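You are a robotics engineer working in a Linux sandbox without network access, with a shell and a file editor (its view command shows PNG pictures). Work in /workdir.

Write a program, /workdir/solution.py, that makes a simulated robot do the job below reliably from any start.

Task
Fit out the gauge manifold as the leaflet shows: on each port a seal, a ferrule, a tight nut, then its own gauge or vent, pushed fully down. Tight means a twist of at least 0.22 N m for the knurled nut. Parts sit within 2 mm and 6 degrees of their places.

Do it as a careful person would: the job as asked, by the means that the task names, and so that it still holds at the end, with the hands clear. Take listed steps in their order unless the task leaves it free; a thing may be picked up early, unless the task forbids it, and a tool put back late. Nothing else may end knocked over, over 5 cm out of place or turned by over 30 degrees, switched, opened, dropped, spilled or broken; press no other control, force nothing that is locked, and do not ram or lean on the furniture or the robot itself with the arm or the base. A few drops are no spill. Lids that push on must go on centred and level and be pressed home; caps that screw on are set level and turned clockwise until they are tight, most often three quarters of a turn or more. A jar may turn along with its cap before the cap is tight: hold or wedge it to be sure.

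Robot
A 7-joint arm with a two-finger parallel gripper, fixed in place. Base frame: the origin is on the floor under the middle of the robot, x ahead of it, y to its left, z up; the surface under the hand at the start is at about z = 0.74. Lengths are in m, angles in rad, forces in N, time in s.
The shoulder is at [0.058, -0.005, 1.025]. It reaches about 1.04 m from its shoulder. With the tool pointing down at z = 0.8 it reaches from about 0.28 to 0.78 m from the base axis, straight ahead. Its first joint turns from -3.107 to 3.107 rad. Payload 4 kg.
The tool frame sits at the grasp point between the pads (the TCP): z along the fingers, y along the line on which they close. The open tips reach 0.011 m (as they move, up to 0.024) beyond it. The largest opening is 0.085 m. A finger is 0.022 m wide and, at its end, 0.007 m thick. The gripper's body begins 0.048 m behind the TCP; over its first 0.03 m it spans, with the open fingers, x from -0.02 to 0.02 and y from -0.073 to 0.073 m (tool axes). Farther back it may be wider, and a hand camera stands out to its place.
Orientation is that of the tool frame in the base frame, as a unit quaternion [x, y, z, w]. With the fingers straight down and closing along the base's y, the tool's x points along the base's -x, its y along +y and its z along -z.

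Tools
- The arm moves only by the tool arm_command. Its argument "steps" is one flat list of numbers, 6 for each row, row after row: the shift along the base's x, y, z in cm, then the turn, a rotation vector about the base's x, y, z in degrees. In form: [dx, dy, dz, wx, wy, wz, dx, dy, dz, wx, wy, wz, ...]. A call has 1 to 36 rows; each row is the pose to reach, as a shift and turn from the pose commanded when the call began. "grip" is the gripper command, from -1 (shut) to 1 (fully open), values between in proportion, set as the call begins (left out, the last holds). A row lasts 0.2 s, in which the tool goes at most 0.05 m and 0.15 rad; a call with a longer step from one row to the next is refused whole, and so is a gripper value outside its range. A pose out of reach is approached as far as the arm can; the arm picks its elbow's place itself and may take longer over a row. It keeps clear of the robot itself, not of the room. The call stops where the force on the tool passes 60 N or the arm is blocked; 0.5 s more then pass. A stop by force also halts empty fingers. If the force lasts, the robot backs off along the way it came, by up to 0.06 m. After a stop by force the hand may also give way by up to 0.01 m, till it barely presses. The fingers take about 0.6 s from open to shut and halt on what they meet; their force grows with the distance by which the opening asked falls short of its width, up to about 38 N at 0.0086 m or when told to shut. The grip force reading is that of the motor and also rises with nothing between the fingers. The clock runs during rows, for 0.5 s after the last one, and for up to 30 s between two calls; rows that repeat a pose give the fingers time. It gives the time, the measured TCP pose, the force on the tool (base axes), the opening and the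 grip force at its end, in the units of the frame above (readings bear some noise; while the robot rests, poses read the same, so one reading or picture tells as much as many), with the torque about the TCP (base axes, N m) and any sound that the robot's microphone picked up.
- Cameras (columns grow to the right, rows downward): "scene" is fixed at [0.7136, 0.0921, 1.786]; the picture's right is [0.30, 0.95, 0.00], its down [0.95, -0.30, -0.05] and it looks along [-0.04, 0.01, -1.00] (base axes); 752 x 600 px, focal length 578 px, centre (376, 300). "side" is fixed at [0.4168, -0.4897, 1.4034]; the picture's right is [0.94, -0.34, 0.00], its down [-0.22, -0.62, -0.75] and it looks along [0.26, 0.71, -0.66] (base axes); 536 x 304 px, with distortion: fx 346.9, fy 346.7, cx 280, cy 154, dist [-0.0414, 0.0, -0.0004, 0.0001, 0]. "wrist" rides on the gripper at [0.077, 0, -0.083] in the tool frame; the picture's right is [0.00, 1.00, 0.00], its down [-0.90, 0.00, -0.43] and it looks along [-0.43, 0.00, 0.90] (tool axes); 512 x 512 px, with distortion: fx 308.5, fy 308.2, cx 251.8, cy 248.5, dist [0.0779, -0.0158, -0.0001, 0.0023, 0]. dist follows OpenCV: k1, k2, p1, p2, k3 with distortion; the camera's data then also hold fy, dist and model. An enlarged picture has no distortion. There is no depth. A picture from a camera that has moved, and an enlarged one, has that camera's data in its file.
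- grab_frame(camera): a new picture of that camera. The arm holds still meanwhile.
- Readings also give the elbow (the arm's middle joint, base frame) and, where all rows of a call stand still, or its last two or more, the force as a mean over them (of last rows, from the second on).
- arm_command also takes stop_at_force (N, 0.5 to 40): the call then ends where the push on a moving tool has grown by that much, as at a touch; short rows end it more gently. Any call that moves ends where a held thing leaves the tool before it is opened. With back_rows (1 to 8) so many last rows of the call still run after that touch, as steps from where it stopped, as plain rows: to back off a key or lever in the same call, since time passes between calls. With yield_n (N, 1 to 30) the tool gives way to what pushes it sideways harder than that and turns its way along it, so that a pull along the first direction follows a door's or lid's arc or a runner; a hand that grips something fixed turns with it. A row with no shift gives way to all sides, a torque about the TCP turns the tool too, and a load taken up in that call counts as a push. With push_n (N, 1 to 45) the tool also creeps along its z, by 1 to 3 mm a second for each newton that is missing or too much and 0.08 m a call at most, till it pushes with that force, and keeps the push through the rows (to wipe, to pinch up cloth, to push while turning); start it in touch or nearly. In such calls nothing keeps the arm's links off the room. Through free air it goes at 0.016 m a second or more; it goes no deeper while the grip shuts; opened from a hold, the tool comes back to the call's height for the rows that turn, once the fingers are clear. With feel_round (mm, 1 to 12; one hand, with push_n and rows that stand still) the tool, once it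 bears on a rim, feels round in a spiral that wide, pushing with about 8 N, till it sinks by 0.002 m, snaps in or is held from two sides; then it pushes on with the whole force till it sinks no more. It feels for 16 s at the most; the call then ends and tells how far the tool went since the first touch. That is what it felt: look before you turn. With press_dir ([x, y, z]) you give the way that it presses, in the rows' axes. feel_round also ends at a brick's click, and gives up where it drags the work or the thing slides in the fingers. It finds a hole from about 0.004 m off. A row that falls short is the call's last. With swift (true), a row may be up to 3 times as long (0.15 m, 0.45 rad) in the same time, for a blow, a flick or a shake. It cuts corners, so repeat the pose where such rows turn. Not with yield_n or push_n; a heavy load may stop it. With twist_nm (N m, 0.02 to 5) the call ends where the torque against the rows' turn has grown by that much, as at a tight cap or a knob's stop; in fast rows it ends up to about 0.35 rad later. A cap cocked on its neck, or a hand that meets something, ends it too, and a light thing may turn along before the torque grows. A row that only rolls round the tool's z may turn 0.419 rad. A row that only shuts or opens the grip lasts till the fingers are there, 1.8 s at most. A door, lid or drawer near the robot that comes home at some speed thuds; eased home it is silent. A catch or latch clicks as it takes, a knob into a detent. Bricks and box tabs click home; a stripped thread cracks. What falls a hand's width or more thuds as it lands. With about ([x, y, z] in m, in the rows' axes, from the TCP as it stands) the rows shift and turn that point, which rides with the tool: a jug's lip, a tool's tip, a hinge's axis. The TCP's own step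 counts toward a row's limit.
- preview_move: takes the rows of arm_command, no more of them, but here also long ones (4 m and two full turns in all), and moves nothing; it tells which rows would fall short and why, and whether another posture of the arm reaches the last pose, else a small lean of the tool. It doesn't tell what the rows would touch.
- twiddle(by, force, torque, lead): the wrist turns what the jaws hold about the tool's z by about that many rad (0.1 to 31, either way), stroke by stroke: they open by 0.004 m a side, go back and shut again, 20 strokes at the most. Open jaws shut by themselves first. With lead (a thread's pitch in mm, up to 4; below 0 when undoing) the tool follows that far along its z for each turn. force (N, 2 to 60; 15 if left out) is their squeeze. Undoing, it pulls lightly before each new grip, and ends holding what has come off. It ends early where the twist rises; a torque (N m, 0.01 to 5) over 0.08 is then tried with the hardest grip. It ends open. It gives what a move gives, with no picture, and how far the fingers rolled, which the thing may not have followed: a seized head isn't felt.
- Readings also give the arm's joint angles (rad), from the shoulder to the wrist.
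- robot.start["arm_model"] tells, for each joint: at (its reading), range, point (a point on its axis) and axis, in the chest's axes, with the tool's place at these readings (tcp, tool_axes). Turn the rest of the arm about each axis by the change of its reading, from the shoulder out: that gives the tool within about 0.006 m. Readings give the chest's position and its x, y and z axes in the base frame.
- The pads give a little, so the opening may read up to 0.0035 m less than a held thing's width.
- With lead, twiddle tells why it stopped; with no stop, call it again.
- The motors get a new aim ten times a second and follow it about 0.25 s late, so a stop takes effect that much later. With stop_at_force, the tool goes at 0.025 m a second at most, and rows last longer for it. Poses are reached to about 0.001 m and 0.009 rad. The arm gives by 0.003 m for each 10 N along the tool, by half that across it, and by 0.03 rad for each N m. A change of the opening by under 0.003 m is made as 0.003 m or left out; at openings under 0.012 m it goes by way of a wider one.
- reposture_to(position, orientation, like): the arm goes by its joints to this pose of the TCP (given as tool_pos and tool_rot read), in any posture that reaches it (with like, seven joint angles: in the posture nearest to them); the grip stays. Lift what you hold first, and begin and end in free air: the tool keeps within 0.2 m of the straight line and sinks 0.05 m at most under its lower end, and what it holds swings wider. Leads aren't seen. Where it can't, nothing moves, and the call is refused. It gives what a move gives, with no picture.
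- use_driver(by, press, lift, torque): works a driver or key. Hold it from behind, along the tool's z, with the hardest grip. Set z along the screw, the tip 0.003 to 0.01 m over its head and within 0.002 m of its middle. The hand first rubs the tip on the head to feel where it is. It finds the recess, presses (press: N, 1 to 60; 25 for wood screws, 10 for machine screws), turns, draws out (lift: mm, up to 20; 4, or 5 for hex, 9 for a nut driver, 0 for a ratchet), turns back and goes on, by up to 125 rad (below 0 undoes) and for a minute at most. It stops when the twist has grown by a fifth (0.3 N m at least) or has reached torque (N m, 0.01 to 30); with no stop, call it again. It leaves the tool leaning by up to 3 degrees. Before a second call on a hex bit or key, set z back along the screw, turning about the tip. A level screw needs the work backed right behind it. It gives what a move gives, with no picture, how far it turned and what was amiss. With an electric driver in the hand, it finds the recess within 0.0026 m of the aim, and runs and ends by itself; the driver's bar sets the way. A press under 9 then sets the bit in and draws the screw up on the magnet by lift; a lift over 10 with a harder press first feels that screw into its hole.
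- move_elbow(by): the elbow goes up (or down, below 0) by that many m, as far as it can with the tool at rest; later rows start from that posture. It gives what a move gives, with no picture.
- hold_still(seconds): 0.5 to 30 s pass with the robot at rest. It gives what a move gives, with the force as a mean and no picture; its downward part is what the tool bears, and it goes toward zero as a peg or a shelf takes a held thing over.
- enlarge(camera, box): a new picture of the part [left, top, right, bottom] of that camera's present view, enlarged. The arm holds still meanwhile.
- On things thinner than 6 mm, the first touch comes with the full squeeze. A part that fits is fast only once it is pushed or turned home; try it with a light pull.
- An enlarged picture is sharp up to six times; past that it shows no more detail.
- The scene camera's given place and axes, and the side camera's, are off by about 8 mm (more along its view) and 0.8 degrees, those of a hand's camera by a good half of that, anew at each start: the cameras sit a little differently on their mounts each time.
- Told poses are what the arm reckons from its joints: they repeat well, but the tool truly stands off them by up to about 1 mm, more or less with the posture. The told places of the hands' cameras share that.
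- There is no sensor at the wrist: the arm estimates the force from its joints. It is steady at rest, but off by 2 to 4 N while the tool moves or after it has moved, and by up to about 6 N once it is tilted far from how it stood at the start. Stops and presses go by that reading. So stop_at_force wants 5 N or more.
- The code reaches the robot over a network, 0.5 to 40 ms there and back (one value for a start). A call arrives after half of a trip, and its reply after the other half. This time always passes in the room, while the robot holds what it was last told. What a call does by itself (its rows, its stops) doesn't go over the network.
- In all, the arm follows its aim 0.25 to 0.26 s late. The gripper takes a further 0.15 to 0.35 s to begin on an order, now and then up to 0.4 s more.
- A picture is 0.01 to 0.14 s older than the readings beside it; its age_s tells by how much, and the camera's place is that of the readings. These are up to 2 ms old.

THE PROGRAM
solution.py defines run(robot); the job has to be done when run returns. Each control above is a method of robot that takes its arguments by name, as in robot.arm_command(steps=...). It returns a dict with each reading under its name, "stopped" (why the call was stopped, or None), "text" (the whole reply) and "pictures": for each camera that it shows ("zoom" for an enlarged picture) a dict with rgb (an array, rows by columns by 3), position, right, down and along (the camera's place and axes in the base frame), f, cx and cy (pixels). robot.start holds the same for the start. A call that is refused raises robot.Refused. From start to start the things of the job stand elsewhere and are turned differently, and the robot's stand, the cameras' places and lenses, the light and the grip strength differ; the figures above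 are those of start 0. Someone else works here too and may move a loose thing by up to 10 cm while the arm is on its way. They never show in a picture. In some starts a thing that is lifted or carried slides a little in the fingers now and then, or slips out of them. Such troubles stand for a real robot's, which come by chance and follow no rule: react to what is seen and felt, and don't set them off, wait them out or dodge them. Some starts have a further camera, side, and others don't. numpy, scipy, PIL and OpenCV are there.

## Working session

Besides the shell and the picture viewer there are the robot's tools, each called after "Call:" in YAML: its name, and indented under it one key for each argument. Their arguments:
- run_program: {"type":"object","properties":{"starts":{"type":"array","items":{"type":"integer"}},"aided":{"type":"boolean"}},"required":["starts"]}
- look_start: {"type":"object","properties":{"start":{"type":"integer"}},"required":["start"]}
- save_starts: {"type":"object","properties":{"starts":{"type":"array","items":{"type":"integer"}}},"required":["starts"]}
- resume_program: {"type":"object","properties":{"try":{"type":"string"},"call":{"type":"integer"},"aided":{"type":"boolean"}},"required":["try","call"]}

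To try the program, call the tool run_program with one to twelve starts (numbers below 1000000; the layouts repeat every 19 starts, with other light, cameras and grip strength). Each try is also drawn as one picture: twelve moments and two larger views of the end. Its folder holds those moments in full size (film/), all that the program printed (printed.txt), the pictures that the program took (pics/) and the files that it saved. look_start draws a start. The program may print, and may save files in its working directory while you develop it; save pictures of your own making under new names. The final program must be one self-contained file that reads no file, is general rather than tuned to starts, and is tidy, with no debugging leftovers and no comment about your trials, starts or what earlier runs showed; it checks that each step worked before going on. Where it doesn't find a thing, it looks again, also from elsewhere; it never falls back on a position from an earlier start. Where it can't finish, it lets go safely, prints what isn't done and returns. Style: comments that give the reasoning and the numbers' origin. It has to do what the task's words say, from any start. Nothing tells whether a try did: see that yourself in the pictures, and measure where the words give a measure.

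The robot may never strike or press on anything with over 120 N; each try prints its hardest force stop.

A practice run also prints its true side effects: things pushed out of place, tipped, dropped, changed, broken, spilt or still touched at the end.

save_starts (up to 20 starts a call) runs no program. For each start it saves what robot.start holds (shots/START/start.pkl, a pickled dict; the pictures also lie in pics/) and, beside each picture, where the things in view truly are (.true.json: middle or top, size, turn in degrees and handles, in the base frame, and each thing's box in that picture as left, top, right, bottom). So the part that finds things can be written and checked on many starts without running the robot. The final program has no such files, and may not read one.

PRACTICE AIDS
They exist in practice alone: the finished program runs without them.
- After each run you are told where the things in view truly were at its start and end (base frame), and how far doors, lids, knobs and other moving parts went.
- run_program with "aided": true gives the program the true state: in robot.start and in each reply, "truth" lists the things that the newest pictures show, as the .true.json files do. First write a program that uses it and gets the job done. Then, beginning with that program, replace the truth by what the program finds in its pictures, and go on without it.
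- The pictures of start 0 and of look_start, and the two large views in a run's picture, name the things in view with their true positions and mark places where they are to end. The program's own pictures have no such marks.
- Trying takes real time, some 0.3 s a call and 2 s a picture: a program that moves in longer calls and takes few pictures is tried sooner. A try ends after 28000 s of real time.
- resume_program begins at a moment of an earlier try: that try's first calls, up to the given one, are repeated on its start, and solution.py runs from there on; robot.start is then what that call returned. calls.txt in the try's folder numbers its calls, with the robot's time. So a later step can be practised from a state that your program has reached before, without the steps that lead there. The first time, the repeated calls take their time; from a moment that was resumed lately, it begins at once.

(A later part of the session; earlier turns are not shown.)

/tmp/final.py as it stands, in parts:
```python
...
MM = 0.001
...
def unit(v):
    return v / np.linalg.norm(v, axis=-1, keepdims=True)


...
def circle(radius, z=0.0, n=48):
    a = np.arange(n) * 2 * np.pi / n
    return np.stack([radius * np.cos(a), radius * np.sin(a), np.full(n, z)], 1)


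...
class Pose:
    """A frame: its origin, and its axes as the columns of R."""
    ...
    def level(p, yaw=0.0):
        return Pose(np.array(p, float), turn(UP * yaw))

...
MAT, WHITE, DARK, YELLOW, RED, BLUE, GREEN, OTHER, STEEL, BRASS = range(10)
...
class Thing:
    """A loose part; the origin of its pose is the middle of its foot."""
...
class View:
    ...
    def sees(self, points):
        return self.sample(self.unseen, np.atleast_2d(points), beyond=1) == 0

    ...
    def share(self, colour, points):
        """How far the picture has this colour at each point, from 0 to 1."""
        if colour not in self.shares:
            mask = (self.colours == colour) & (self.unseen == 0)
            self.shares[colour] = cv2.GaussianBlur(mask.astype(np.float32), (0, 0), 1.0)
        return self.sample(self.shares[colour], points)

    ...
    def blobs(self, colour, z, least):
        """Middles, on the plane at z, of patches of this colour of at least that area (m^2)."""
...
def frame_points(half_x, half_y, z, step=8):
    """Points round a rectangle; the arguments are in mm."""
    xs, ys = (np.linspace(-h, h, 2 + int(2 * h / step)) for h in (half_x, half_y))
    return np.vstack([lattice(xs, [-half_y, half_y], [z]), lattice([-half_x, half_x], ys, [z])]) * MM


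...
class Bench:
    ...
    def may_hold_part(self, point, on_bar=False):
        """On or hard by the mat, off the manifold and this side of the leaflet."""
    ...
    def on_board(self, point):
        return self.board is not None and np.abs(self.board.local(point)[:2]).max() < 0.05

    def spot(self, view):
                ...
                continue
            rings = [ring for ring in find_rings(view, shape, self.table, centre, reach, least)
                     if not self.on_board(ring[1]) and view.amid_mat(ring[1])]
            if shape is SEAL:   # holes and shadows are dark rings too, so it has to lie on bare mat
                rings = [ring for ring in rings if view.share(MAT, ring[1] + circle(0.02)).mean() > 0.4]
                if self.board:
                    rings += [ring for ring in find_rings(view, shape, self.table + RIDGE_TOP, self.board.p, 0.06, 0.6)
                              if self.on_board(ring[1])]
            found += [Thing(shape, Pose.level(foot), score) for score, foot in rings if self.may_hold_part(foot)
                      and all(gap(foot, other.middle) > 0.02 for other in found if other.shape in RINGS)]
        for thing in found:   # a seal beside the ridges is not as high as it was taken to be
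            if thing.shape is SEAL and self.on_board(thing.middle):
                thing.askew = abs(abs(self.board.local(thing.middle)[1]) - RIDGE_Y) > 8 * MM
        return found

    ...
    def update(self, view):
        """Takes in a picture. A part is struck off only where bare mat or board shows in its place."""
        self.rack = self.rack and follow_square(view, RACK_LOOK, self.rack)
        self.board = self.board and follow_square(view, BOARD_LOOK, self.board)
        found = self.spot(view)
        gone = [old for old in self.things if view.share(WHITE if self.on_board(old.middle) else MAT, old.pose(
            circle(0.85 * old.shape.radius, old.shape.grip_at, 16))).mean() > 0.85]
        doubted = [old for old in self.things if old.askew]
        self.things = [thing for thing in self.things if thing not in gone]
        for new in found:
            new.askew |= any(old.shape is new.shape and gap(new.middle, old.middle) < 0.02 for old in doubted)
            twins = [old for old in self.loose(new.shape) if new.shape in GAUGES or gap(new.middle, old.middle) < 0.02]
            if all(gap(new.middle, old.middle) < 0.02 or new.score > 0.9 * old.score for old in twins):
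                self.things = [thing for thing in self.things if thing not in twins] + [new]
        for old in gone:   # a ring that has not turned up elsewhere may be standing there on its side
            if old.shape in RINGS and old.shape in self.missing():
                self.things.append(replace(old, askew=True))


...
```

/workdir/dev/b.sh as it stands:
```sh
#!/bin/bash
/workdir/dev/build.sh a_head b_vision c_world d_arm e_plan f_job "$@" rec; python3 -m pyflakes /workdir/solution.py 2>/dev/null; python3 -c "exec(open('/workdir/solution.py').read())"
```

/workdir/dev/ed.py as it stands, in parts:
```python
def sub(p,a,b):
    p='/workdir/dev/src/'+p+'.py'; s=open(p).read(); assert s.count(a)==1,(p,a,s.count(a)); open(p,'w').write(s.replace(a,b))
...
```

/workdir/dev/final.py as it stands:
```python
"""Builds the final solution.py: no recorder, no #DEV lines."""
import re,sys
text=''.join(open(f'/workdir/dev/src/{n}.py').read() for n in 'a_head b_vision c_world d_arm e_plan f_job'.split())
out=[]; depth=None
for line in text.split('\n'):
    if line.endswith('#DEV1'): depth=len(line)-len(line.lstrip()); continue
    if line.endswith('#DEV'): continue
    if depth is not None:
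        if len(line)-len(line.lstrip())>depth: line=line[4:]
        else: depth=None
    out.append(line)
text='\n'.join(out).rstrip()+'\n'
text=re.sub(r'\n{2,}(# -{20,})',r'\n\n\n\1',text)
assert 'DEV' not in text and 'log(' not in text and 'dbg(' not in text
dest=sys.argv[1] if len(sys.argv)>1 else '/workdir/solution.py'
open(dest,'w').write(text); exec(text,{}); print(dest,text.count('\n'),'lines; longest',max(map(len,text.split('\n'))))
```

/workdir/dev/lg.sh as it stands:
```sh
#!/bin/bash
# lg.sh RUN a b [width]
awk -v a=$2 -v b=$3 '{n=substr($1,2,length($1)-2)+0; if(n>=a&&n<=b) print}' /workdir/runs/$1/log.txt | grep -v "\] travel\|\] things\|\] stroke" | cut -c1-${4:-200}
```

```bash
cd /workdir && awk '{n=substr($1,2,length($1)-2)+0; if(n>=28&&n<=53) print}' runs/057_start147/log.txt | grep -E "things|board" | cut -c1-420; echo; awk '{n=substr($1,2,length($1)-2)+0; if(n>=28&&n<=81) print}' runs/057_start150/log.txt | grep -E "things|board" | cut -c1-420; ls runs/057_start147 | head -30
```

```text
[31] things nut(0.750 -0.143 1.50) nut(0.561 -0.259 1.50) nut(0.494 -0.150 1.50) nut(0.470 -0.271 1.17) ferrule(0.519 0.056 0.56) seal(0.630 -0.125 1.34) seal(0.628 -0.185 1.33) seal(0.570 -0.123 1.32) seal(0.568 -0.183 1.31)
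[31] things nut(0.494 -0.150 1.50) nut(0.470 -0.271 1.17) seal(0.570 -0.123 1.32) seal(0.568 -0.183 1.31) vent fi(0.640 0.265 0.86) cold ca(0.749 0.150 0.88) nut(0.750 -0.143 1.50) nut(0.561 -0.260 1.09) ferrule(0.519 0.057 1.33) ferrule(0.568 0.090 1.30) ferrule(0.581 0.350 1.28) ferrule(0.853 0.237 1.20) seal(0.630 -0.124 1.16) seal(0.626 -0.184 1.08)
[31] things nut(0.494 -0.150 1.50) nut(0.470 -0.271 1.17) seal(0.570 -0.123 1.32) seal(0.568 -0.183 1.31) nut(0.750 -0.143 1.50) nut(0.561 -0.260 1.09) seal(0.630 -0.124 1.16) seal(0.626 -0.184 1.08) vent fi(0.639 0.262 0.92) cold ca(0.749 0.149 0.84) thermoc(0.558 0.423 0.75) thermal(0.545 0.255 0.86) ferrule(0.580 0.350 1.41) ferrule(0.518 0.057 1.37) ferrule(0.853 0.237 1.35) ferrule(0.568 0.091 1.02)
[33] things nut(0.494 -0.150 1.50) nut(0.470 -0.271 1.17) seal(0.570 -0.123 1.32) seal(0.568 -0.183 1.31) nut(0.750 -0.143 1.50) nut(0.561 -0.260 1.09) seal(0.630 -0.124 1.16) seal(0.626 -0.184 1.08) cold ca(0.749 0.149 0.84) thermal(0.545 0.255 0.86) ferrule(0.518 0.057 1.37) ferrule(0.853 0.237 1.35) ferrule(0.568 0.091 1.02) vent fi(0.639 0.261 0.94) thermoc(0.558 0.424 0.69) ferrule(0.580 0.350 1.39)
[35] things nut(0.494 -0.150 1.50) nut(0.470 -0.271 1.17) seal(0.568 -0.183 1.31) nut(0.750 -0.143 1.50) nut(0.561 -0.260 1.09) cold ca(0.749 0.149 0.84) ferrule(0.853 0.237 1.35) vent fi(0.640 0.260 0.82) thermoc(0.558 0.424 0.80) thermal(0.545 0.254 0.89) ferrule(0.581 0.351 1.41) ferrule(0.518 0.059 1.00) ferrule(0.568 0.092 0.97) seal(0.569 -0.115 1.10) seal(0.629 -0.118 1.06) seal_ASKEW(0.625 -0.176 0.91)
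[49] things nut(0.494 -0.150 1.50) nut(0.470 -0.271 1.17) seal(0.568 -0.183 1.31) nut(0.561 -0.260 1.09) vent fi(0.640 0.260 0.82) thermal(0.545 0.254 0.89) ferrule(0.581 0.351 1.41) seal(0.569 -0.115 1.10) seal(0.629 -0.118 1.06) seal_ASKEW(0.625 -0.176 0.91) cold ca(0.749 0.149 0.90) nut(0.750 -0.142 1.50) ferrule(0.853 0.236 1.39) ferrule(0.570 0.090 1.30) ferrule(0.520 0.056 1.24)
[51] things nut(0.470 -0.271 1.17) nut(0.561 -0.260 1.09) vent fi(0.640 0.260 0.82) thermal(0.545 0.254 0.89) ferrule(0.581 0.351 1.41) cold ca(0.749 0.149 0.90) ferrule(0.853 0.236 1.39) ferrule(0.570 0.090 1.30) ferrule(0.520 0.056 1.24) thermoc_LYING(0.788 -0.227 0.82) nut(0.751 -0.142 1.50) nut(0.494 -0.150 1.50) seal(0.571 -0.123 1.34) seal_ASKEW(0.628 -0.185 1.33) seal(0.569 -0.183 1.26) seal(0.631 -0.125 1.22)

[31] things nut(0.502 -0.321 1.50) nut(0.408 -0.122 1.50) nut(0.760 -0.245 1.50) ferrule(0.444 -0.050 1.35) ferrule(0.650 0.106 1.26) ferrule(0.678 0.030 1.25) seal(0.616 -0.230 1.28) seal(0.559 -0.244 1.26) seal(0.544 -0.187 1.26) seal(0.603 -0.173 1.24)
[31] things vent fi(0.442 0.145 0.90) thermoc(0.668 0.264 0.77) nut(0.760 -0.243 1.50) nut(0.407 -0.121 1.50) nut(0.675 0.202 1.50) nut(0.501 -0.318 0.99) ferrule(0.532 0.053 1.29) ferrule(0.651 0.108 1.24) ferrule(0.445 -0.048 1.22) ferrule(0.677 0.032 1.20) seal(0.603 -0.170 1.35) seal(0.616 -0.229 1.33) seal(0.545 -0.184 1.30) seal(0.559 -0.243 1.30)
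[31] things nut(0.760 -0.243 1.50) nut(0.407 -0.121 1.50) nut(0.501 -0.318 0.99) ferrule(0.532 0.053 1.29) ferrule(0.445 -0.048 1.22) seal(0.603 -0.170 1.35) seal(0.616 -0.229 1.33) seal(0.545 -0.184 1.30) seal(0.559 -0.243 1.30) vent fi(0.441 0.145 0.92) thermoc(0.666 0.264 0.80) thermal(0.483 0.490 0.82) nut(0.674 0.202 1.50) ferrule(0.677 0.032 1.34) ferrule(0.648 0.108 0.95)
[33] things nut(0.760 -0.243 1.50) nut(0.501 -0.318 0.99) seal(0.616 -0.229 1.33) seal(0.545 -0.184 1.30) seal(0.559 -0.243 1.30) thermoc(0.666 0.264 0.80) thermal(0.483 0.490 0.82) vent fi(0.441 0.146 0.94) nut(0.674 0.201 1.50) nut(0.408 -0.120 1.49) ferrule(0.651 0.107 1.44) ferrule(0.678 0.031 1.38) ferrule(0.446 -0.048 1.21) ferrule(0.534 0.052 0.96) seal(0.603 -0.170 1.33)
[35] things thermoc(0.666 0.264 0.80) thermal(0.483 0.490 0.82) vent fi(0.441 0.146 0.94) nut(0.674 0.201 1.50) ferrule(0.651 0.107 1.44) nut(0.501 -0.321 1.50) nut(0.759 -0.244 1.50) nut(0.407 -0.122 1.50) ferrule(0.677 0.030 1.33) ferrule(0.445 -0.051 1.29) ferrule(0.532 0.050 0.82) seal(0.616 -0.230 1.30) seal(0.603 -0.173 1.27) seal(0.559 -0.244 1.27) seal(0.544 -0.187 1.26)
[37] things vent fi(0.441 0.146 0.94) nut(0.501 -0.321 1.50) nut(0.759 -0.244 1.50) nut(0.407 -0.122 1.50) ferrule(0.677 0.030 1.33) ferrule(0.445 -0.051 1.29) ferrule(0.532 0.050 0.82) seal(0.616 -0.230 1.30) seal(0.603 -0.173 1.27) seal(0.559 -0.244 1.27) seal(0.544 -0.187 1.26) thermoc(0.666 0.264 0.75) thermal(0.482 0.491 0.86) nut(0.672 0.200 1.24) ferrule(0.650 0.109 1.40)
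[39] things vent fi(0.441 0.146 0.94) nut(0.501 -0.321 1.50) nut(0.759 -0.244 1.50) nut(0.407 -0.122 1.50) ferrule(0.677 0.030 1.33) ferrule(0.445 -0.051 1.29) ferrule(0.532 0.050 0.82) seal(0.616 -0.230 1.30) seal(0.603 -0.173 1.27) seal(0.559 -0.244 1.27) seal(0.544 -0.187 1.26) thermoc(0.666 0.264 0.75) thermal(0.482 0.491 0.86) nut(0.672 0.200 1.24) ferrule(0.650 0.109 1.40) cold ca(0.386 0.379 0.89)
[41] things vent fi(0.441 0.146 0.94) nut(0.501 -0.321 1.50) nut(0.759 -0.244 1.50) nut(0.407 -0.122 1.50) ferrule(0.445 -0.051 1.29) seal(0.616 -0.230 1.30) seal(0.603 -0.173 1.27) seal(0.559 -0.244 1.27) seal(0.544 -0.187 1.26) thermal(0.482 0.491 0.86) cold ca(0.386 0.379 0.89) thermoc(0.666 0.264 0.70) nut(0.674 0.201 1.50) ferrule(0.650 0.108 1.42) ferrule(0.678 0.031 1.39) ferrule(0.533 0.053 0.86)
[43] things vent fi(0.441 0.146 0.94) nut(0.501 -0.321 1.50) nut(0.759 -0.244 1.50) nut(0.407 -0.122 1.50) seal(0.603 -0.173 1.27) thermal(0.482 0.491 0.86) cold ca(0.386 0.379 0.89) thermoc(0.666 0.265 0.72) nut(0.674 0.201 1.50) ferrule(0.650 0.107 1.37) ferrule(0.678 0.031 1.29) ferrule(0.531 0.052 1.11) ferrule(0.443 -0.049 0.99) seal_ASKEW(0.616 -0.230 1.13) seal_ASKEW(0.558 -0.243 1.11) seal_ASKEW(0.543 -0.185 
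[57] things vent fi(0.441 0.146 0.94) nut(0.759 -0.244 1.50) thermal(0.482 0.491 0.86) cold ca(0.386 0.379 0.89) nut(0.674 0.201 1.50) ferrule(0.650 0.107 1.37) ferrule(0.678 0.031 1.29) ferrule(0.531 0.052 1.11) thermoc_LYING(0.414 -0.256 0.74) nut(0.407 -0.121 1.50) nut(0.502 -0.319 0.97) ferrule(0.444 -0.050 1.40) seal(0.601 -0.173 1.32) seal_ASKEW(0.544 -0.187 1.31) seal_ASKEW(0.615 -0.230 1.30) seal_ASKEW(0.557 
[71] things vent fi(0.441 0.146 0.94) nut(0.759 -0.244 1.50) thermal(0.482 0.491 0.86) cold ca(0.386 0.379 0.89) nut(0.407 -0.121 1.50) nut(0.502 -0.319 0.97) seal_ASKEW(0.615 -0.230 1.30) seal_ASKEW(0.557 -0.244 1.30) nut(0.674 0.202 1.50) ferrule(0.650 0.108 1.43) ferrule(0.678 0.032 1.39) ferrule(0.445 -0.048 1.20) ferrule(0.533 0.053 0.96) seal(0.602 -0.170 1.33) seal_ASKEW(0.545 -0.184 0.88)
[73] things vent fi(0.441 0.146 0.94) thermal(0.482 0.491 0.86) cold ca(0.386 0.379 0.89) nut(0.674 0.202 1.50) ferrule(0.650 0.108 1.43) ferrule(0.445 -0.048 1.20) nut(0.760 -0.244 1.50) nut(0.501 -0.322 1.50) nut(0.409 -0.122 1.50) ferrule(0.532 0.051 1.35) ferrule(0.677 0.029 1.34) seal_ASKEW(0.559 -0.244 1.29) seal(0.602 -0.173 1.29) seal_ASKEW(0.545 -0.187 1.28) seal_ASKEW(0.616 -0.230 1.28)
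[75] things vent fi(0.441 0.146 0.94) cold ca(0.386 0.379 0.89) ferrule(0.445 -0.048 1.20) nut(0.760 -0.244 1.50) nut(0.501 -0.322 1.50) nut(0.409 -0.122 1.50) ferrule(0.532 0.051 1.35) ferrule(0.677 0.029 1.34) seal_ASKEW(0.559 -0.244 1.29) seal(0.602 -0.173 1.29) seal_ASKEW(0.545 -0.187 1.28) seal_ASKEW(0.616 -0.230 1.28) thermal(0.482 0.490 0.84) nut(0.674 0.201 1.50) ferrule(0.649 0.108 1.36)
[77] things vent fi(0.441 0.146 0.94) cold ca(0.386 0.379 0.89) ferrule(0.445 -0.048 1.20) nut(0.760 -0.244 1.50) nut(0.501 -0.322 1.50) nut(0.409 -0.122 1.50) ferrule(0.532 0.051 1.35) ferrule(0.677 0.029 1.34) seal_ASKEW(0.559 -0.244 1.29) seal(0.602 -0.173 1.29) seal_ASKEW(0.545 -0.187 1.28) seal_ASKEW(0.616 -0.230 1.28) thermal(0.482 0.490 0.84) nut(0.674 0.201 1.50) ferrule(0.649 0.108 1.36) thermoc_LYING(0.769 
[79] things vent fi(0.441 0.146 0.94) cold ca(0.386 0.379 0.89) ferrule(0.445 -0.048 1.20) nut(0.760 -0.244 1.50) nut(0.501 -0.322 1.50) nut(0.409 -0.122 1.50) ferrule(0.532 0.051 1.35) ferrule(0.677 0.029 1.34) seal_ASKEW(0.559 -0.244 1.29) seal(0.602 -0.173 1.29) seal_ASKEW(0.545 -0.187 1.28) seal_ASKEW(0.616 -0.230 1.28) thermal(0.482 0.490 0.84) nut(0.674 0.201 1.50) ferrule(0.649 0.108 1.36) thermoc_LYING(0.770 
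calls.txt
d0037.jpg
d0042.jpg
d0070.jpg
d0075.jpg
d0076.jpg
d0083.jpg
d0090.jpg
d0095.jpg
d0104.jpg
d0109.jpg
d0126.jpg
d0131.jpg
d0140.jpg
d0145.jpg
d0146.jpg
d0153.jpg
d0160.jpg
d0165.jpg
d0166.jpg
d0173.jpg
d0180.jpg
d0185.jpg
d0186.jpg
d0193.jpg
film
film.png
fits.pkl
log.txt
p0000_scene.jpg
```

```bash
cd /workdir && cat dev/src/b_vision.py
```

```text
# ------------------------------------------------------------------------------------ vision

MAT_RGB = np.array([68, 130, 142])   # the teal mat in plain light; it serves as the grey card
CLEAR = 1.0                          # edge scores: 1.3 to 6 on a part, up to 0.6 beside it


class View:
    """A picture and its camera. `mount` corrects the camera's told place: a shift and a turn in
    its own axes. `gain` carries a colour balance over to a picture that shows little mat."""

    def __init__(self, picture, mount=np.zeros(6), gain=None):
        self.f = picture["f"]
        self.centre = np.array([picture["cx"], picture["cy"]]) - 0.5
        self.rgb = np.ascontiguousarray(picture["rgb"])
        u, _, vt = np.linalg.svd(np.array([picture["right"], picture["down"], picture["along"]]).T)
        self.told = Pose(np.array(picture["position"]), u @ vt)
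        self.camera = self.told * Pose(mount[:3], turn(mount[3:]))
        self.unseen = np.zeros(self.rgb.shape[:2], np.uint8)
        self.gain = self.balance() if gain is None else gain
        self.shares = {}

    def pixels(self, points):
        q = self.camera.local(points)
        return self.centre + self.f * q[..., :2] / np.maximum(q[..., 2:], MM)

    def on_plane(self, pixel, z):
        ray = self.camera.R @ np.append((np.asarray(pixel) - self.centre) / self.f, 1)
        return self.camera.p + ray * (z - self.camera.p[2]) / min(ray[2], -1e-6)

    def sample(self, image, points, beyond=0):
        at = self.pixels(points).astype(np.float32)
        rows = at.reshape(-1, at.shape[-2], 2)
        values = cv2.remap(image, rows, None, cv2.INTER_LINEAR, borderValue=beyond)
        return values.reshape(at.shape[:-1] + image.shape[2:])

    def cover(self, corners):
        """Marks what lies behind the convex body with these corners as unseen."""
        at = np.clip(self.pixels(corners), -2e4, 2e4).astype(np.int32)
        cv2.fillConvexPoly(self.unseen, cv2.convexHull(at), 1)
        self.shares.clear()

    def sees(self, points):
        return self.sample(self.unseen, np.atleast_2d(points), beyond=1) == 0

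    def balance(self):
        h, s, v = cv2.split(cv2.cvtColor(self.rgb.astype(np.float32), cv2.COLOR_RGB2HSV))
        mat = (h > 165) & (h < 205) & (s > 0.3) & (v > 60)
        return MAT_RGB / np.median(self.rgb[mat], 0) if mat.mean() > 0.02 else np.ones(3)

    @cached_property
    def even(self):
        return cv2.GaussianBlur((self.rgb * self.gain).astype(np.float32), (0, 0), 0.6)

    @cached_property
    def colours(self):
        """The colour class of each pixel, by hue (degrees), saturation and brightness."""
        h, s, v = cv2.split(cv2.cvtColor(self.even, cv2.COLOR_RGB2HSV))
        tinted = (s > 0.3) & (s * v > 20)
        return np.select([tinted & ((h < 14) | (h > 340)), tinted & (h > 22) & (h < 68),
                          tinted & (h > 95) & (h < 168), tinted & (h >= 168) & (h < 207),
                          tinted & (h >= 207) & (h < 245), tinted, v > 118],
                         [RED, YELLOW, GREEN, MAT, BLUE, OTHER, WHITE], DARK).astype(np.uint8)

    def share(self, colour, points):
        """How far the picture has this colour at each point, from 0 to 1."""
        if colour not in self.shares:
            mask = (self.colours == colour) & (self.unseen == 0)
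            self.shares[colour] = cv2.GaussianBlur(mask.astype(np.float32), (0, 0), 1.0)
        return self.sample(self.shares[colour], points)

    def amid_mat(self, point):
        """The parts lie on the mat. Beyond it stand other things, which may look like them."""
        return self.share(MAT, point + circle(0.05)).mean() > 0.1

    def blobs(self, colour, z, least):
        """Middles, on the plane at z, of patches of this colour of at least that area (m^2)."""
        mask = ((self.colours == colour) & (self.unseen == 0)).astype(np.uint8)
        _, _, stats, middles = cv2.connectedComponentsWithStats(mask)
        found = []
        for area, middle in zip(stats[1:, cv2.CC_STAT_AREA], middles[1:]):
            at = self.on_plane(middle, z)
            if area > 8 and least < area * (self.camera.local(at)[2] / self.f) ** 2 < 0.005:
                found.append(at)
        return found

    @cached_property
    def slopes(self):
        """Squared slopes (xx, xy, yy) summed over the colours, so that any contrast is an edge."""
        smooth = cv2.GaussianBlur(self.rgb.astype(np.float32), (0, 0), 1.2)
        gy, gx = np.gradient(smooth, axis=(0, 1))
        return np.stack([(gx * gx).sum(2), (gx * gy).sum(2), (gy * gy).sum(2)], 2)


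def best_fit(score, points, pose, pivot, ways, finest=1 / 8):
    """Moves `points` of a body at `pose` to where `score` is highest; gives that pose and score.

    `ways` lists (shift, turn about pivot, count): a step and how many of them are tried either
    way. The best of that grid is then polished with ever smaller steps."""
    steps = np.array([np.append(shift, rotvec) for shift, rotvec, _ in ways])
    arms = (pose(points) - pivot).astype(np.float32)

    def best_of(trials):
        scores = []
        for chunk in np.array_split(trials @ steps, 1 + len(trials) * len(points) // 300000):
            turned = arms @ turn(chunk[:, 3:]).transpose(0, 2, 1)
            scores.append(score(turned + pivot + chunk[:, None, :3]))
        scores = np.concatenate(scores)
        return trials[scores.argmax()], scores.max()

    x, value = best_of(lattice(*[range(-count, count + 1) for _, _, count in ways]))
    around, size = lattice(*[(0, -1, 1)] * len(ways)), 0.5
    for _ in range(40):
        better, value = best_of(x + size * around)
        size /= 2 if np.array_equal(better, x) else 1
        x = better
        if size < finest:
            break
    return pose.turned((x @ steps)[3:], pivot).shifted((x @ steps)[:3]), value


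def slide(direction, step, count):
    return direction * step, np.zeros(3), count


def swing(axis, step, count):
    return np.zeros(3), axis * step, count


def fit_colours(views, pattern, pose, pivot, ways):
    """Fits a pattern, a list of (points, colour, weight); the score is a mean over the views."""
    ends = np.cumsum([len(points) for points, _, _ in pattern])

    def score(trials):
        groups = np.split(trials, ends[:-1], axis=1)
        return sum(weight * view.share(colour, group).mean(1) for view in views
                   for group, (_, colour, weight) in zip(groups, pattern)) / len(views)

    return best_fit(score, np.vstack([points for points, _, _ in pattern]), pose, pivot, ways)


def fit_edges(view, edges, pose, pivot, ways):
    """Fits edges, given as points and directions. An edge scores by the root of the slope across
    it less that along it: strong contrasts don't dominate, and texture counts for nothing."""
    points, directions = edges
    seen = view.sees(pose(points))
    if seen.sum() < 30:
        return pose, 0.0
    points, directions = points[seen], directions[seen]
    tx, ty = unit(view.pixels(pose(points + directions * MM)) - view.pixels(pose(points))).T
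    across = np.stack([ty * ty, -2 * tx * ty, tx * tx], 1).astype(np.float32)
    along = np.stack([tx * tx, 2 * tx * ty, ty * ty], 1).astype(np.float32)

    def score(trials):
        slopes = view.sample(view.slopes, trials)
        root = [np.sqrt(np.sqrt(np.abs(np.einsum("knc,nc->kn", slopes, w)))) for w in (across, along)]
        return (root[0] - root[1]).mean(1)

    return best_fit(score, points, pose, pivot, ways, finest=1 / 32)


def fit_shape(view, shape, pose, ways, stretch=1.0):
    """Fits a part's edges; which of them show is settled anew once it is nearly found."""
    for these in (ways, [(shift, rotvec, 1) for shift, rotvec, _ in ways]):
        points, directions = shape.edges(pose.local(view.camera.p) / stretch)
        pose, score = fit_edges(view, (points * stretch, directions * stretch), pose, pose(points.mean(0)), these)
    return pose, score


def sight_lines(view, point):
    """Two directions across the line of sight to a point, and the one along it."""
    ray = unit(point - view.camera.p)
    up = unit(np.cross(view.camera.R[:, 0], ray))
    return np.cross(ray, up), up, ray


def sideways(step, count):
    return [slide(EAST, step, count), slide(NORTH, step, count)]


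def frame_points(half_x, half_y, z, step=8):
    """Points round a rectangle; the arguments are in mm."""
    xs, ys = (np.linspace(-h, h, 2 + int(2 * h / step)) for h in (half_x, half_y))
    return np.vstack([lattice(xs, [-half_y, half_y], [z]), lattice([-half_x, half_x], ys, [z])]) * MM


def on_leaflet(points):
    return points[:, :1] * EAST + points[:, 1:2] * LEAFLET_SLOPE + 0.15 * LEAFLET_SLOPE


# Each pattern has its colour just inside the body's rim, and lacks it just outside.
MANIFOLD_LOOK = [(frame_points(151, 19, 56), WHITE, 1), (frame_points(159, 27, 56), WHITE, -1),
                 (lattice([-179, -173], [-10, 0, 10], [52]) * MM, YELLOW, 0.3),
                 (lattice([-110, -88, 88, 110], [-58, -45, 45, 58], [6]) * MM, DARK, 0.3)]
RACK_LOOK = [(frame_points(61, 61, 30, 12), DARK, 0.5), (frame_points(25, 25, 30, 12), DARK, 0.5),
             (frame_points(69, 69, 30, 12), DARK, -0.6), (frame_points(85, 85, 0, 16), MAT, 0.3)]
BOARD_LOOK = [(frame_points(51, 51, 3, 12), WHITE, 0.6), (frame_points(10, 10, 3), WHITE, 0.4),
              (frame_points(59, 59, 3, 12), WHITE, -0.6), (frame_points(66, 66, 0, 16), MAT, 0.3)]
LEAFLET_LOOK = [(on_leaflet(frame_points(208, 146, 0, 16)), WHITE, 0.5),
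                (on_leaflet(frame_points(218, 156, 0, 16)), WHITE, -0.3),
                (on_leaflet(lattice([-260, -240, -225, -216, 216, 225, 240, 260],
                                    [-140, -110, -80, -50], [0]) * MM), WHITE, -0.3),
                (on_leaflet(lattice(np.linspace(-200, 200, 21), [-144, -130], [0]) * MM), WHITE, 0.5),
                (lattice(np.linspace(-200, 200, 21), [-5, -15], [0]) * MM, MAT, 0.4)]


def on_table(step, count, turn_step, turn_count):
    return sideways(step, count) + [swing(UP, turn_step, turn_count)]


def find_manifold(view, table):
    """Tries the bar at every heading from each yellow patch that could be its end cap."""
    fits = [fit_colours([view], MANIFOLD_LOOK, Pose.level(cap - END_CAP), cap,
                        on_table(5 * MM, 1, 3 * DEG, 60))
            for cap in view.blobs(YELLOW, table + END_CAP[2], 100e-6) if 0.25 < gap(cap, 0) < 1.1]
    pose, score = max(fits, key=lambda fit: fit[1], default=(None, 0))
    return pose if score > 0.85 else None


def find_square(views, look, near):
    """The rack or the seals' board, within 0.2 m of `near`."""
    pose, _ = fit_colours(views, look, near, near.p, on_table(12 * MM, 17, 15 * DEG, 3))
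    return fit_colours(views, look, pose, pose.p, on_table(3 * MM, 2, 3 * DEG, 3))


def fit_ridges(view, board):
    """The board is square; only the edges of its ridges tell which way round it lies."""
    points = lattice(np.linspace(-44, 44, 45), [-35.5, -24.5, 24.5, 35.5], [RIDGE_TOP / MM]) * MM
    fits = [fit_edges(view, (points, np.tile(EAST, (len(points), 1))), board.turned(UP * quarter, board.p),
                      board.p, on_table(MM, 4, 1.5 * DEG, 3)) for quarter in (0, np.pi / 2)]
    log('ridges', [(round(p.yaw / DEG), round(float(s), 2)) for p, s in fits]) #DEV
    return max(fits, key=lambda fit: fit[1])


def follow_square(view, look, pose):
    """Where the rack or the board is now. It is sought anew only if its old place is in view and bare."""
    if view.share(MAT, pose(frame_points(45, 45, 0))).mean() < 0.1:
        nearby, score = fit_colours([view], look, pose, pose.p, on_table(3 * MM, 2, 3 * DEG, 1))
        return nearby if score > 1 and gap(nearby.p, pose.p) > 3 * MM else pose
    moved, score = find_square([view], look, pose)
    return moved if score > 0.8 else pose


def find_leaflet(views, near):
    return fit_colours(views, LEAFLET_LOOK, near, near.p, on_table(14 * MM, 12, 4 * DEG, 9))


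def ring_contrast(view, shape):
    """An image in which this kind of ring is brighter than its hole and than its surroundings,
    and the difference that counts as full."""
    r, g, b = cv2.split(view.even)
    if shape is FERRULE:
        return np.maximum((r + g) / 2 - b, -10), 40   # else black on teal would pass for brass
    if shape is NUT:
        return np.minimum(r, b), 45
    return -(g + b) / 2, 35


def find_rings(view, shape, foot_z, around, reach, least):
    """Level rings within `reach` of `around`, as (score, foot), the best first. The score is the
    share of 16 spokes along which the ring stands out, so a partly hidden one still counts."""
    step = 1.25 * MM
    count = int(reach / step) + 24
    ticks = np.arange(-count, count + 1) * step
    plane = lattice(around[0] + ticks, around[1] + ticks, [foot_z + shape.height])
    plane = plane.reshape(len(ticks), len(ticks), 3)
    image, full = ring_contrast(view, shape)
    flat = view.sample(np.where(view.unseen > 0, np.float32("nan"), image), plane, beyond=np.nan)
    inner, outer = shape.outline[:, 0].min(), shape.radius

    def at(offset):
        i, j = 24 + np.round(offset[:2] / step).astype(int)
        return flat[i:i + len(ticks) - 48, j:j + len(ticks) - 48]

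    score = 0
    for spoke in circle(1, n=16):
        beside = np.maximum(at(spoke * (inner - 3.5 * MM)), at(spoke * (outer + 3.5 * MM)))
        score = score + np.nan_to_num(np.clip((at(spoke * (inner + outer) / 2) - beside) / full, -0.5, 1.5))
    score = cv2.GaussianBlur(score / 16, (0, 0), 0.7)
    found = []
    while score.max() > least and len(found) < 8:
        i, j = np.unravel_index(score.argmax(), score.shape)
        found.append((score[i, j], plane[i + 24, j + 24] - UP * shape.height))
        cv2.circle(score, (int(j), int(i)), int(1.6 * outer / step), 0, -1)
    return found


def gauge_look(shape, pose, camera):
    """The colour pattern of a gauge: its faces, and a rim round them that lacks its colours. Small
    faces weigh by the root of their size, as it is they that tell standing from lying."""
    eye, up = pose.local(camera), pose.R[2]
    faces, rim = {}, []
    for (r0, z0), (r1, z1), finish in shape.stretches():
        length = np.hypot(r1 - r0, z1 - z0)
        count = max(1, round(length / (4 * MM)))
        for share in (np.arange(count) + 0.5) / count if finish != OTHER else ():
            r = r0 + share * (r1 - r0)
            ring = circle(r, z0 + share * (z1 - z0), max(5, int(1.5 * r / MM)))
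            normal = (unit(ring * [1, 1, 0]) * (z1 - z0) - UP * (r1 - r0)) / length
            sight = unit(eye - ring)
            facing = np.sum(normal * sight, 1)
            shows = (facing > 0.35) & ~shape.hides(ring, eye)
            if finish in SHINE:
                shows &= (2 * facing[:, None] * normal - sight) @ up > 0.4
            else:
                rim += [ring + 3.5 * MM * normal, ring + 7 * MM * normal]
            faces.setdefault(SHINE.get(finish, finish), []).extend(ring[shows])
    faces = {colour: np.array(points) for colour, points in faces.items() if len(points) > 2}
    rim = np.vstack(rim)
    rim = rim[~shape.hides(rim, eye) & ~shape.hides(rim, 2 * rim - eye)]
    rim = rim[::1 + len(rim) // 120]
    total = sum(np.sqrt(len(points)) for points in faces.values())
    return ([(points[::1 + len(points) // 90], colour, np.sqrt(len(points)) / total)
             for colour, points in faces.items()]
            + [(rim, colour, -1.0) for colour in {PAINT[shape], max(faces, key=lambda c: len(faces[c]))}])


def resting(shape, middle, table, lying_towards=None):
    """The pose of a gauge whose head is over `middle`: on its stem, or with its head that way."""
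    if lying_towards is None:
        return Pose.level([middle[0], middle[1], table])
    # The vent's knob is too short to lie on, so it rests on knob and stem, head 6 degrees up.
    pitch = 84 * DEG if shape is VENT else 90 * DEG
    R = turn(UP * lying_towards) @ turn(NORTH * pitch)
    return Pose(np.append(middle[:2], table + shape.radius) - R[:, 2] * shape.grip_at, R)


def fit_gauge(view, shape, pose, step, count):
    ways = sideways(step, count) if pose.axis[2] > 0.7 else on_table(step, count, 8 * DEG, 1)
    return fit_colours([view], gauge_look(shape, pose, view.camera.p), pose, pose(UP * shape.grip_at), ways)


def find_gauge(view, shape, table, allowed):
    """Tries the gauge standing and lying at each patch of its colour; gives (pose, score). Of a
    gauge that is partly hidden or seen at a flat angle, one can't tell whether it stands or lies."""
    def heads(colour, height, least):
        return [head for head in view.blobs(colour, table + height, least) if allowed(head)
                and unit(view.camera.p - head)[2] > 0.55 and view.sees(head + circle(shape.radius + 8 * MM)).all()]

    fits = [fit_gauge(view, shape, resting(shape, head, table), 4 * MM, 5)
            for colour in ([GREEN, DARK] if shape is THERMOCOUPLE else [PAINT[shape]])   # its top is black
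            for head in heads(colour, shape.grip_at, 150e-6)]
    fits += [fit_gauge(view, shape, resting(shape, head, table, towards), 5 * MM, 3)
             for head in heads(PAINT[shape], shape.radius, 300e-6) for towards in np.arange(12) * 30 * DEG]
    pose, score = max(fits, key=lambda fit: fit[1], default=(None, 0))
    if score < 0.3 or view.sees(part_corners(shape, pose)).mean() < 0.85:
        return None, 0
    return fit_gauge(view, shape, pose, 2 * MM, 1)


def upended(view, pose):
    """Whether a nut there shows its open side."""
    up, down = (fit_shape(view, shape, pose, sideways(0.6 * MM, 10))[1] for shape in (NUT, UPENDED_NUT))
    log('polarity', up, down) #DEV
    return down > max(up, CLEAR)


def ring_patches(view, shape):
    """The rectangle round each whole patch of such a ring's colour: its middle, and half of each side."""
    red, green, blue = cv2.split(view.even)
    if shape is FERRULE:
        mask = view.colours == YELLOW
    elif shape is NUT:   # darker grey is shadow
        mask = np.isin(view.colours, (WHITE, DARK)) & (green > 60)
    else:   # the seal's brown, about (60, 41, 34), shows only in enlargements
        mask = (red > 1.15 * green) & (red < 2.4 * green) & (blue > 0.6 * green) & (green < 90)
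        mask = cv2.medianBlur(mask.astype(np.uint8), 5) > 0
    mask &= cv2.dilate(view.unseen, np.ones((5, 5), np.uint8)) == 0
    contours, _ = cv2.findContours(mask.astype(np.uint8), cv2.RETR_LIST, cv2.CHAIN_APPROX_SIMPLE)
    boxes = [cv2.boxPoints(cv2.minAreaRect(contour)) for contour in contours
             if cv2.contourArea(contour, True) < -25 and 0 < contour.min() and contour.max() < len(mask) - 1]
    return [(box.mean(0), (box[1] - box[0]) / 2, (box[2] - box[1]) / 2) for box in boxes]


def find_on_port(view, shape, home):
    """The pose of such a part on the port, at or near `home`, or None. The rims of a port pass for
    a part's edges, so its colour has to show first; a nut is known by hiding the brass."""
    if shape in GAUGES:   # one that has caught on the seal stands 14 mm high
        pose, score = fit_gauge(view, shape, home.shifted(UP * 7 * MM), 2 * MM, 3)
        log('colour', score) #DEV
        return fit_shape(view, shape, pose, sideways(0.8 * MM, 4) + [slide(UP, 2 * MM, 4)])[0] if score > 0.5 else None
    if shape is NUT:
        pose, score = fit_shape(view, shape, home, sideways(0.6 * MM, 14))
        brass = view.share(YELLOW, pose(circle(12.5 * MM, NUT.height))).mean()
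        return pose if score > CLEAR and brass < 0.2 else None
    if shape is SEAL:   # black against the steel rim: all round the ledge and not in the bore, if it lies flat
        green, middle = view.even[..., 1], home(UP * SEAL.grip_at)
        rim = np.median(view.sample(green, middle + circle(15.6 * MM, 5 * MM)))
        ledge, bore = (view.sample(green, middle + circle(r * MM)) < 0.45 * rim for r in (12, 7.5))
        log('seal', ledge.mean(), bore.mean()) #DEV
        if ledge.mean() > 0.95 and bore.mean() < 0.05:
            return home
        return home.shifted(UP * 6 * MM) if ledge.mean() + bore.mean() > 0.1 else None
    rings = find_rings(view, shape, home.p[2], home.p, 0.016, 0.6)
    return fit_shape(view, shape, Pose.level(rings[0][1]), sideways(0.4 * MM, 4))[0] if rings else None
```

```bash
cd /workdir && ls runs/057_start147 | tr '\n' ' ' | cut -c1-900; echo; cat dev/src/rec.py; cat dev/lib.py | head -60
```

```text
calls.txt d0037.jpg d0042.jpg d0070.jpg d0075.jpg d0076.jpg d0083.jpg d0090.jpg d0095.jpg d0104.jpg d0109.jpg d0126.jpg d0131.jpg d0140.jpg d0145.jpg d0146.jpg d0153.jpg d0160.jpg d0165.jpg d0166.jpg d0173.jpg d0180.jpg d0185.jpg d0186.jpg d0193.jpg film film.png fits.pkl log.txt p0000_scene.jpg p0000_side.jpg p0000_wrist.jpg p0002_zoom.jpg p0004_zoom.jpg p0005_zoom.jpg p0007_zoom.jpg p0008_zoom.jpg p0010_zoom.jpg p0011_zoom.jpg p0013_zoom.jpg p0014_zoom.jpg p0016_zoom.jpg p0017_zoom.jpg p0019_zoom.jpg p0020_zoom.jpg p0026_zoom.jpg p0027_zoom.jpg p0029_zoom.jpg p0031_zoom.jpg p0033_zoom.jpg p0035_zoom.jpg p0037_zoom.jpg p0042_zoom.jpg p0049_zoom.jpg p0051_zoom.jpg p0053_zoom.jpg p0066_zoom.jpg p0068_zoom.jpg p0070_zoom.jpg p0075_zoom.jpg p0076_zoom.jpg p0083_zoom.jpg p0088_zoom.jpg p0090_zoom.jpg p0095_zoom.jpg p0102_zoom.jpg p0104_zoom.jpg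 p0109_zoom.jpg p0116_zoom.jpg p0118_zoom.jpg p0


# ---- development only: record every call
_LOG=None
def log(*a):
    global _LOG
    if _LOG is None: _LOG=open('log.txt','w')
    print('[%d]'%REC.n,*[('%.4g'%x if isinstance(x,(float,np.floating)) else x) for x in a],file=_LOG,flush=True)
import pickle as _pk, time as _tm, traceback as _tb
class _Rec:
    def __init__(s, robot):
        s._r = robot; s.start = robot.start; s.Refused = robot.Refused; s.n = 0; s.t0=_tm.time()
        s.f = open('rec.pkl', 'wb'); s._put('start', {}, robot.start)
    def _put(s, name, kw, o):
        o = dict(o)
        if o.get('pictures'):
            pics = {}
            for k, p in o['pictures'].items():
                fn = None
                if name in ('start', 'enlarge', 'grab_frame'):
                    fn = 'p%04d_%s.jpg' % (s.n, k)
                    cv2.imwrite(fn, np.ascontiguousarray(p['rgb'][:, :, ::-1]), [cv2.IMWRITE_JPEG_QUALITY, 96, cv2.IMWRITE_JPEG_SAMPLING_FACTOR, cv2.IMWRITE_JPEG_SAMPLING_FACTOR_444])
                pics[k] = dict(p, rgb=fn)
            o['pictures'] = pics
        _pk.dump((name, kw, o), s.f); s.f.flush()
    def __getattr__(s, name):
        fn = getattr(s._r, name)
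        def call(**kw):
            s.n += 1
            try: o = fn(**kw)
            except s.Refused as e:
                s._put(name, kw, {'refused': str(e)}); raise
            s._put(name, kw, o); s.last = o; return o
        return call
_run = run
def run(robot):
    global REC
    REC = _Rec(robot)
    np.set_printoptions(precision=4, suppress=True, linewidth=200)
    if 'STATE' in globals():
        REC.start = robot.hold_still(seconds=0.5)
    _run(REC)
    print('calls', REC.n, 'wall %.0f' % (_tm.time() - REC.t0))
def true_hold(shape, part):
    m = part(UP * shape.height / 2)
    T = [t for t in REC.last.get('truth') or [] if shape.name in t['name'] and np.linalg.norm(np.array(t['centre']) - m) < 0.03]
    return T and 'TRUE %s tilt %s' % (((part.local(T[0]['centre']) - UP * shape.height / 2) * 1000).round(1), T[0]['tilt'])
def dbg(view, shape, pose, stretch=1.0, nominal=None):
    with open('fits.pkl', 'ab') as f: _pk.dump((REC.n, shape.name, _pl(pose), _pl(nominal), _pl(view.camera), cv2.imencode('.png', view.unseen)[1], view.gain), f)
    im = view.rgb[:, :, ::-1].copy(); im[view.unseen > 0] //= 2
    for u in view.pixels(pose(shape.edges(pose.local(view.camera.p) / stretch)[0] * stretch)): cv2.circle(im, (int(round(u[0])), int(round(u[1]))), 1, (0, 0, 255), -1)
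    cv2.putText(im, str(REC.n), (5, 30), 0, 1, (255, 255, 255), 2)
    cv2.imwrite('d%04d.jpg' % REC.n, im)
def _pl(p): return None if p is None else (p.p.tolist(), p.R.tolist())
def checkpoint(f):
    b = f.bench
    open('state_%04d.txt' % REC.n, 'w').write(repr(dict(mount=f.arm.mount.tolist(), gain=f.arm.gain.tolist(), poses=[_pl(p) for p in (b.manifold, b.rack, b.board, b.leaflet)],
        things=[(t.shape.name, _pl(t.pose), float(t.score)) for t in b.things], fitted=[[s.name for s in x] for x in b.fitted], done=[(getattr(s, 'name', s), p) for s, p in f.done], spots=b.spots.round(4).tolist())))
def restore(f):
    P = lambda p: p and Pose(np.array(p[0]), np.array(p[1])); N = {s.name: s for s in RINGS + GAUGES}
    f.arm.mount = np.array(STATE['mount']); f.arm.gain = np.array(STATE['gain']); m, *rest = map(P, STATE['poses'])
    b = f.bench = Bench(m); b.rack, b.board, b.leaflet = rest
    b.things = [Thing(N[n], P(p), s) for n, p, s in STATE['things']]; b.fitted = [[N[n] for n in x] for x in STATE['fitted']]
    f.done = {(N.get(s, TIGHTEN), p) for s, p in STATE['done']}; b.spots = np.array(STATE.get('spots', b.spots))
    return f
import sys,json,time,pickle,glob,os
def log(*a): pass
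def src(*names): return ''.join(open('/workdir/dev/src/%s.py'%n).read() for n in names)
import numpy as np, cv2
np.set_printoptions(precision=3,suppress=True,linewidth=200)
def recs(d):
    out=[]; f=open(f'/workdir/runs/{d}/rec.pkl','rb')
    while True:
        try: n,kw,o=pickle.load(f)
        except EOFError: break
        for p in (o.get('pictures') or {}).values():
            if isinstance(p['rgb'],str): p['rgb']=cv2.imread(f'/workdir/runs/{d}/'+p['rgb'])[:,:,::-1]
            elif p['rgb'] is not None: p['rgb']=cv2.imdecode(p['rgb'],1)
        out.append((n,kw,o))
    return out
def truth(i): return json.load(open(f'/workdir/shots/{i%19}/pics/000_scene.true.json'))['things']
def dots(im,v,P,col=(0,0,255),r=1):
    for u in v.pixels(P): cv2.circle(im,(int(round(u[0])),int(round(u[1]))),r,col,-1) if r else cv2.rectangle(im,(int(round(u[0])),int(round(u[1]))),(int(round(u[0])),int(round(u[1]))),col)
def bgr(v): return v.rgb[:,:,::-1].copy()
def sheet(ims,cols,size=None,out='/workdir/v/a.png'):
    if size: ims=[cv2.resize(i,(size,size),interpolation=cv2.INTER_AREA) for i in ims]
    ims=list(ims)
    while len(ims)%cols: ims.append(ims[0]*0)
    cv2.imwrite(out,np.vstack([np.hstack(ims[i:i+cols]) for i in range(0,len(ims),cols)]))
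PAL=np.array([(142,130,68),(255,255,255),(0,0,0),(0,220,255),(0,0,255),(255,0,0),(0,200,0),(255,0,255),(90,90,90)],np.uint8)
def bench_of(G, path):
    S=eval(open(path).read()); P=lambda p: p and G['Pose'](np.array(p[0]), np.array(p[1])); N={s.name:s for s in G['RINGS']+G['GAUGES']}
    m,*rest=map(P,S['poses']); b=G['Bench'](m); b.rack,b.board,b.leaflet=rest
    b.things=[G['Thing'](N[n],P(p),s) for n,p,s in S['things']]; b.fitted=[[N[n] for n in x] for x in S['fitted']]; b.spots=np.array(S.get('spots',b.spots))
    return b,np.array(S['mount'])
```

```bash
cd /workdir && python3 -c "
import cv2,numpy as np
a=[cv2.resize(cv2.imread(p),(600,600)) for p in ('runs/057_start147/p0035_zoom.jpg','runs/057_start150/p0043_zoom.jpg')]
cv2.imwrite('v/a.png',np.hstack(a))"; dev/lg.sh 057_start150 31 46 260
```

```text
[31] rack 1.17 [0.5942 0.3595 0.7404]
[31] leaflet 0.6449 [0.7361 0.0844 0.7404] -94.1
[37] glimpse [0.3914 0.3736 0.7654]
[41] search [] []
[41] plan thermocouple gauge [0.6664 0.2641 0.7929] tilt 50 higher 0 room 24.83 34.52 cost 2.032
[43] plan thermocouple gauge [0.666  0.2649 0.7929] tilt 50 higher 0 room 24.15 34.12 cost 1.931
[45] measure thermocouple gauge [0.6665 0.2649 0.7404] [0.4844 0.     0.    ] 2.529 0.801
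[46] descend [0.234  0.7226 0.6216] [0.6 2.8 0.4] 
```

View /workdir/v/a.png

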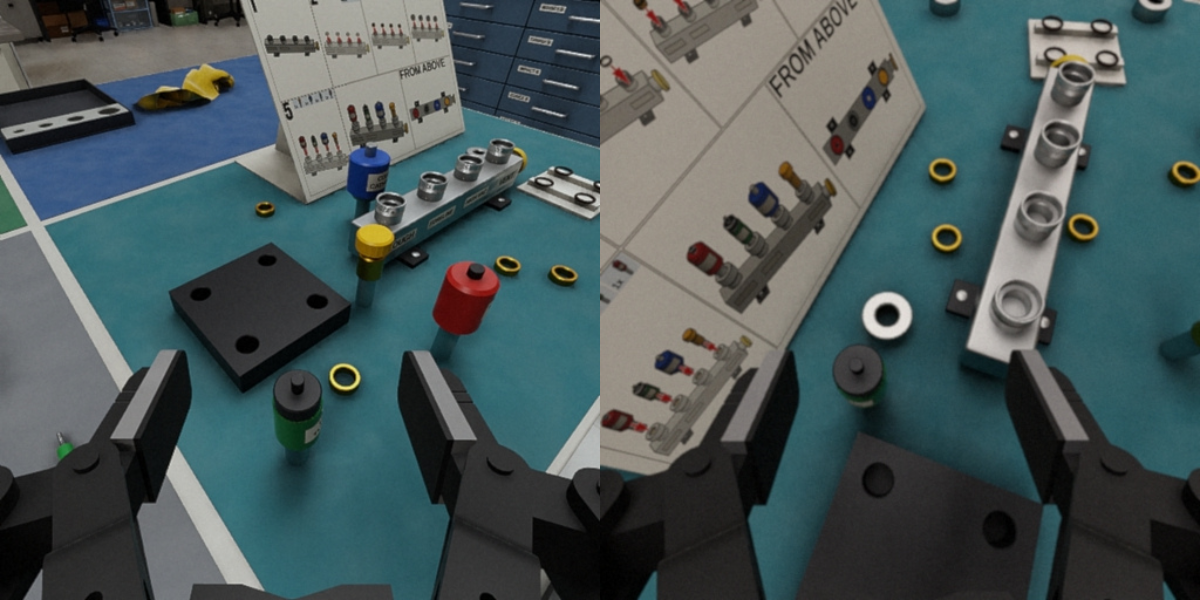

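```bash
cd /workdir && cat dev/ed.py && python3 - <<'E'
import sys; sys.path.insert(0,'dev')
from ed import sub
sub('b_vision', '''    def balance(self):''', '''    def overlooks(self, point):
        """At a flatter angle than this, places come out several mm off and standing looks like lying."""
        return unit(self.camera.p - point)[2] > 0.55

    def balance(self):''')
sub('b_vision', '''    gauge that is partly hidden or seen at a flat angle, one can't tell whether it stands or lies."""
    def heads(colour, height, least):
        return [head for head in view.blobs(colour, table + height, least) if allowed(head)
                and unit(view.camera.p - head)[2] > 0.55 and view.sees(head + circle(shape.radius + 8 * MM)).all()]
''', '''    gauge that is partly hidden, one can't tell whether it stands or lies."""
    def heads(colour, height, least):
        return [head for head in view.blobs(colour, table + height, least)
                if allowed(head) and view.overlooks(head) and view.sees(head + circle(shape.radius + 8 * MM)).all()]
''')
sub('b_vision', '''    if view.share(MAT, pose(frame_points(45, 45, 0))).mean() < 0.1:
''', '''    if not view.overlooks(pose.p):
        return pose
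    if view.share(MAT, pose(frame_points(45, 45, 0))).mean() < 0.1:
''')
sub('c_world', '''            found += [Thing(shape, Pose.level(foot), score) for score, foot in rings if self.may_hold_part(foot)
                      and all(''', '''            found += [Thing(shape, Pose.level(foot), score) for score, foot in rings
                      if view.overlooks(foot) and self.may_hold_part(foot)
                      and all(''')
sub('c_world', '''        gone = [old for old in self.things if view.share(WHITE if self.on_board(old.middle) else MAT, old.pose(
            circle(0.85 * old.shape.radius, old.shape.grip_at, 16))).mean() > 0.85]
''', '''        gone = [old for old in self.things if view.overlooks(old.middle) and view.share(
            WHITE if self.on_board(old.middle) else MAT,
            old.pose(circle(0.85 * old.shape.radius, old.shape.grip_at, 16))).mean() > 0.85]
''')
E
python3 dev/final.py /tmp/f.py; python3 dev/unused.py /tmp/f.py; awk 'length>120{print FILENAME": "FNR": "length}' /tmp/f.py; wc -l /tmp/f.py; dev/b.sh
```

```text
def sub(p,a,b):
    p='/workdir/dev/src/'+p+'.py'; s=open(p).read(); assert s.count(a)==1,(p,a,s.count(a)); open(p,'w').write(s.replace(a,b))
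def span(p,a,z,b):
    p='/workdir/dev/src/'+p+'.py'; s=open(p).read(); assert s.count(a)==1,(p,a,s.count(a)); i=s.index(a); j=s.index(z,i) if z else len(s); open(p,'w').write(s[:i]+b+s[j:])
/tmp/f.py 1947 lines; longest 120
unused def run
1947 /tmp/f.py
```

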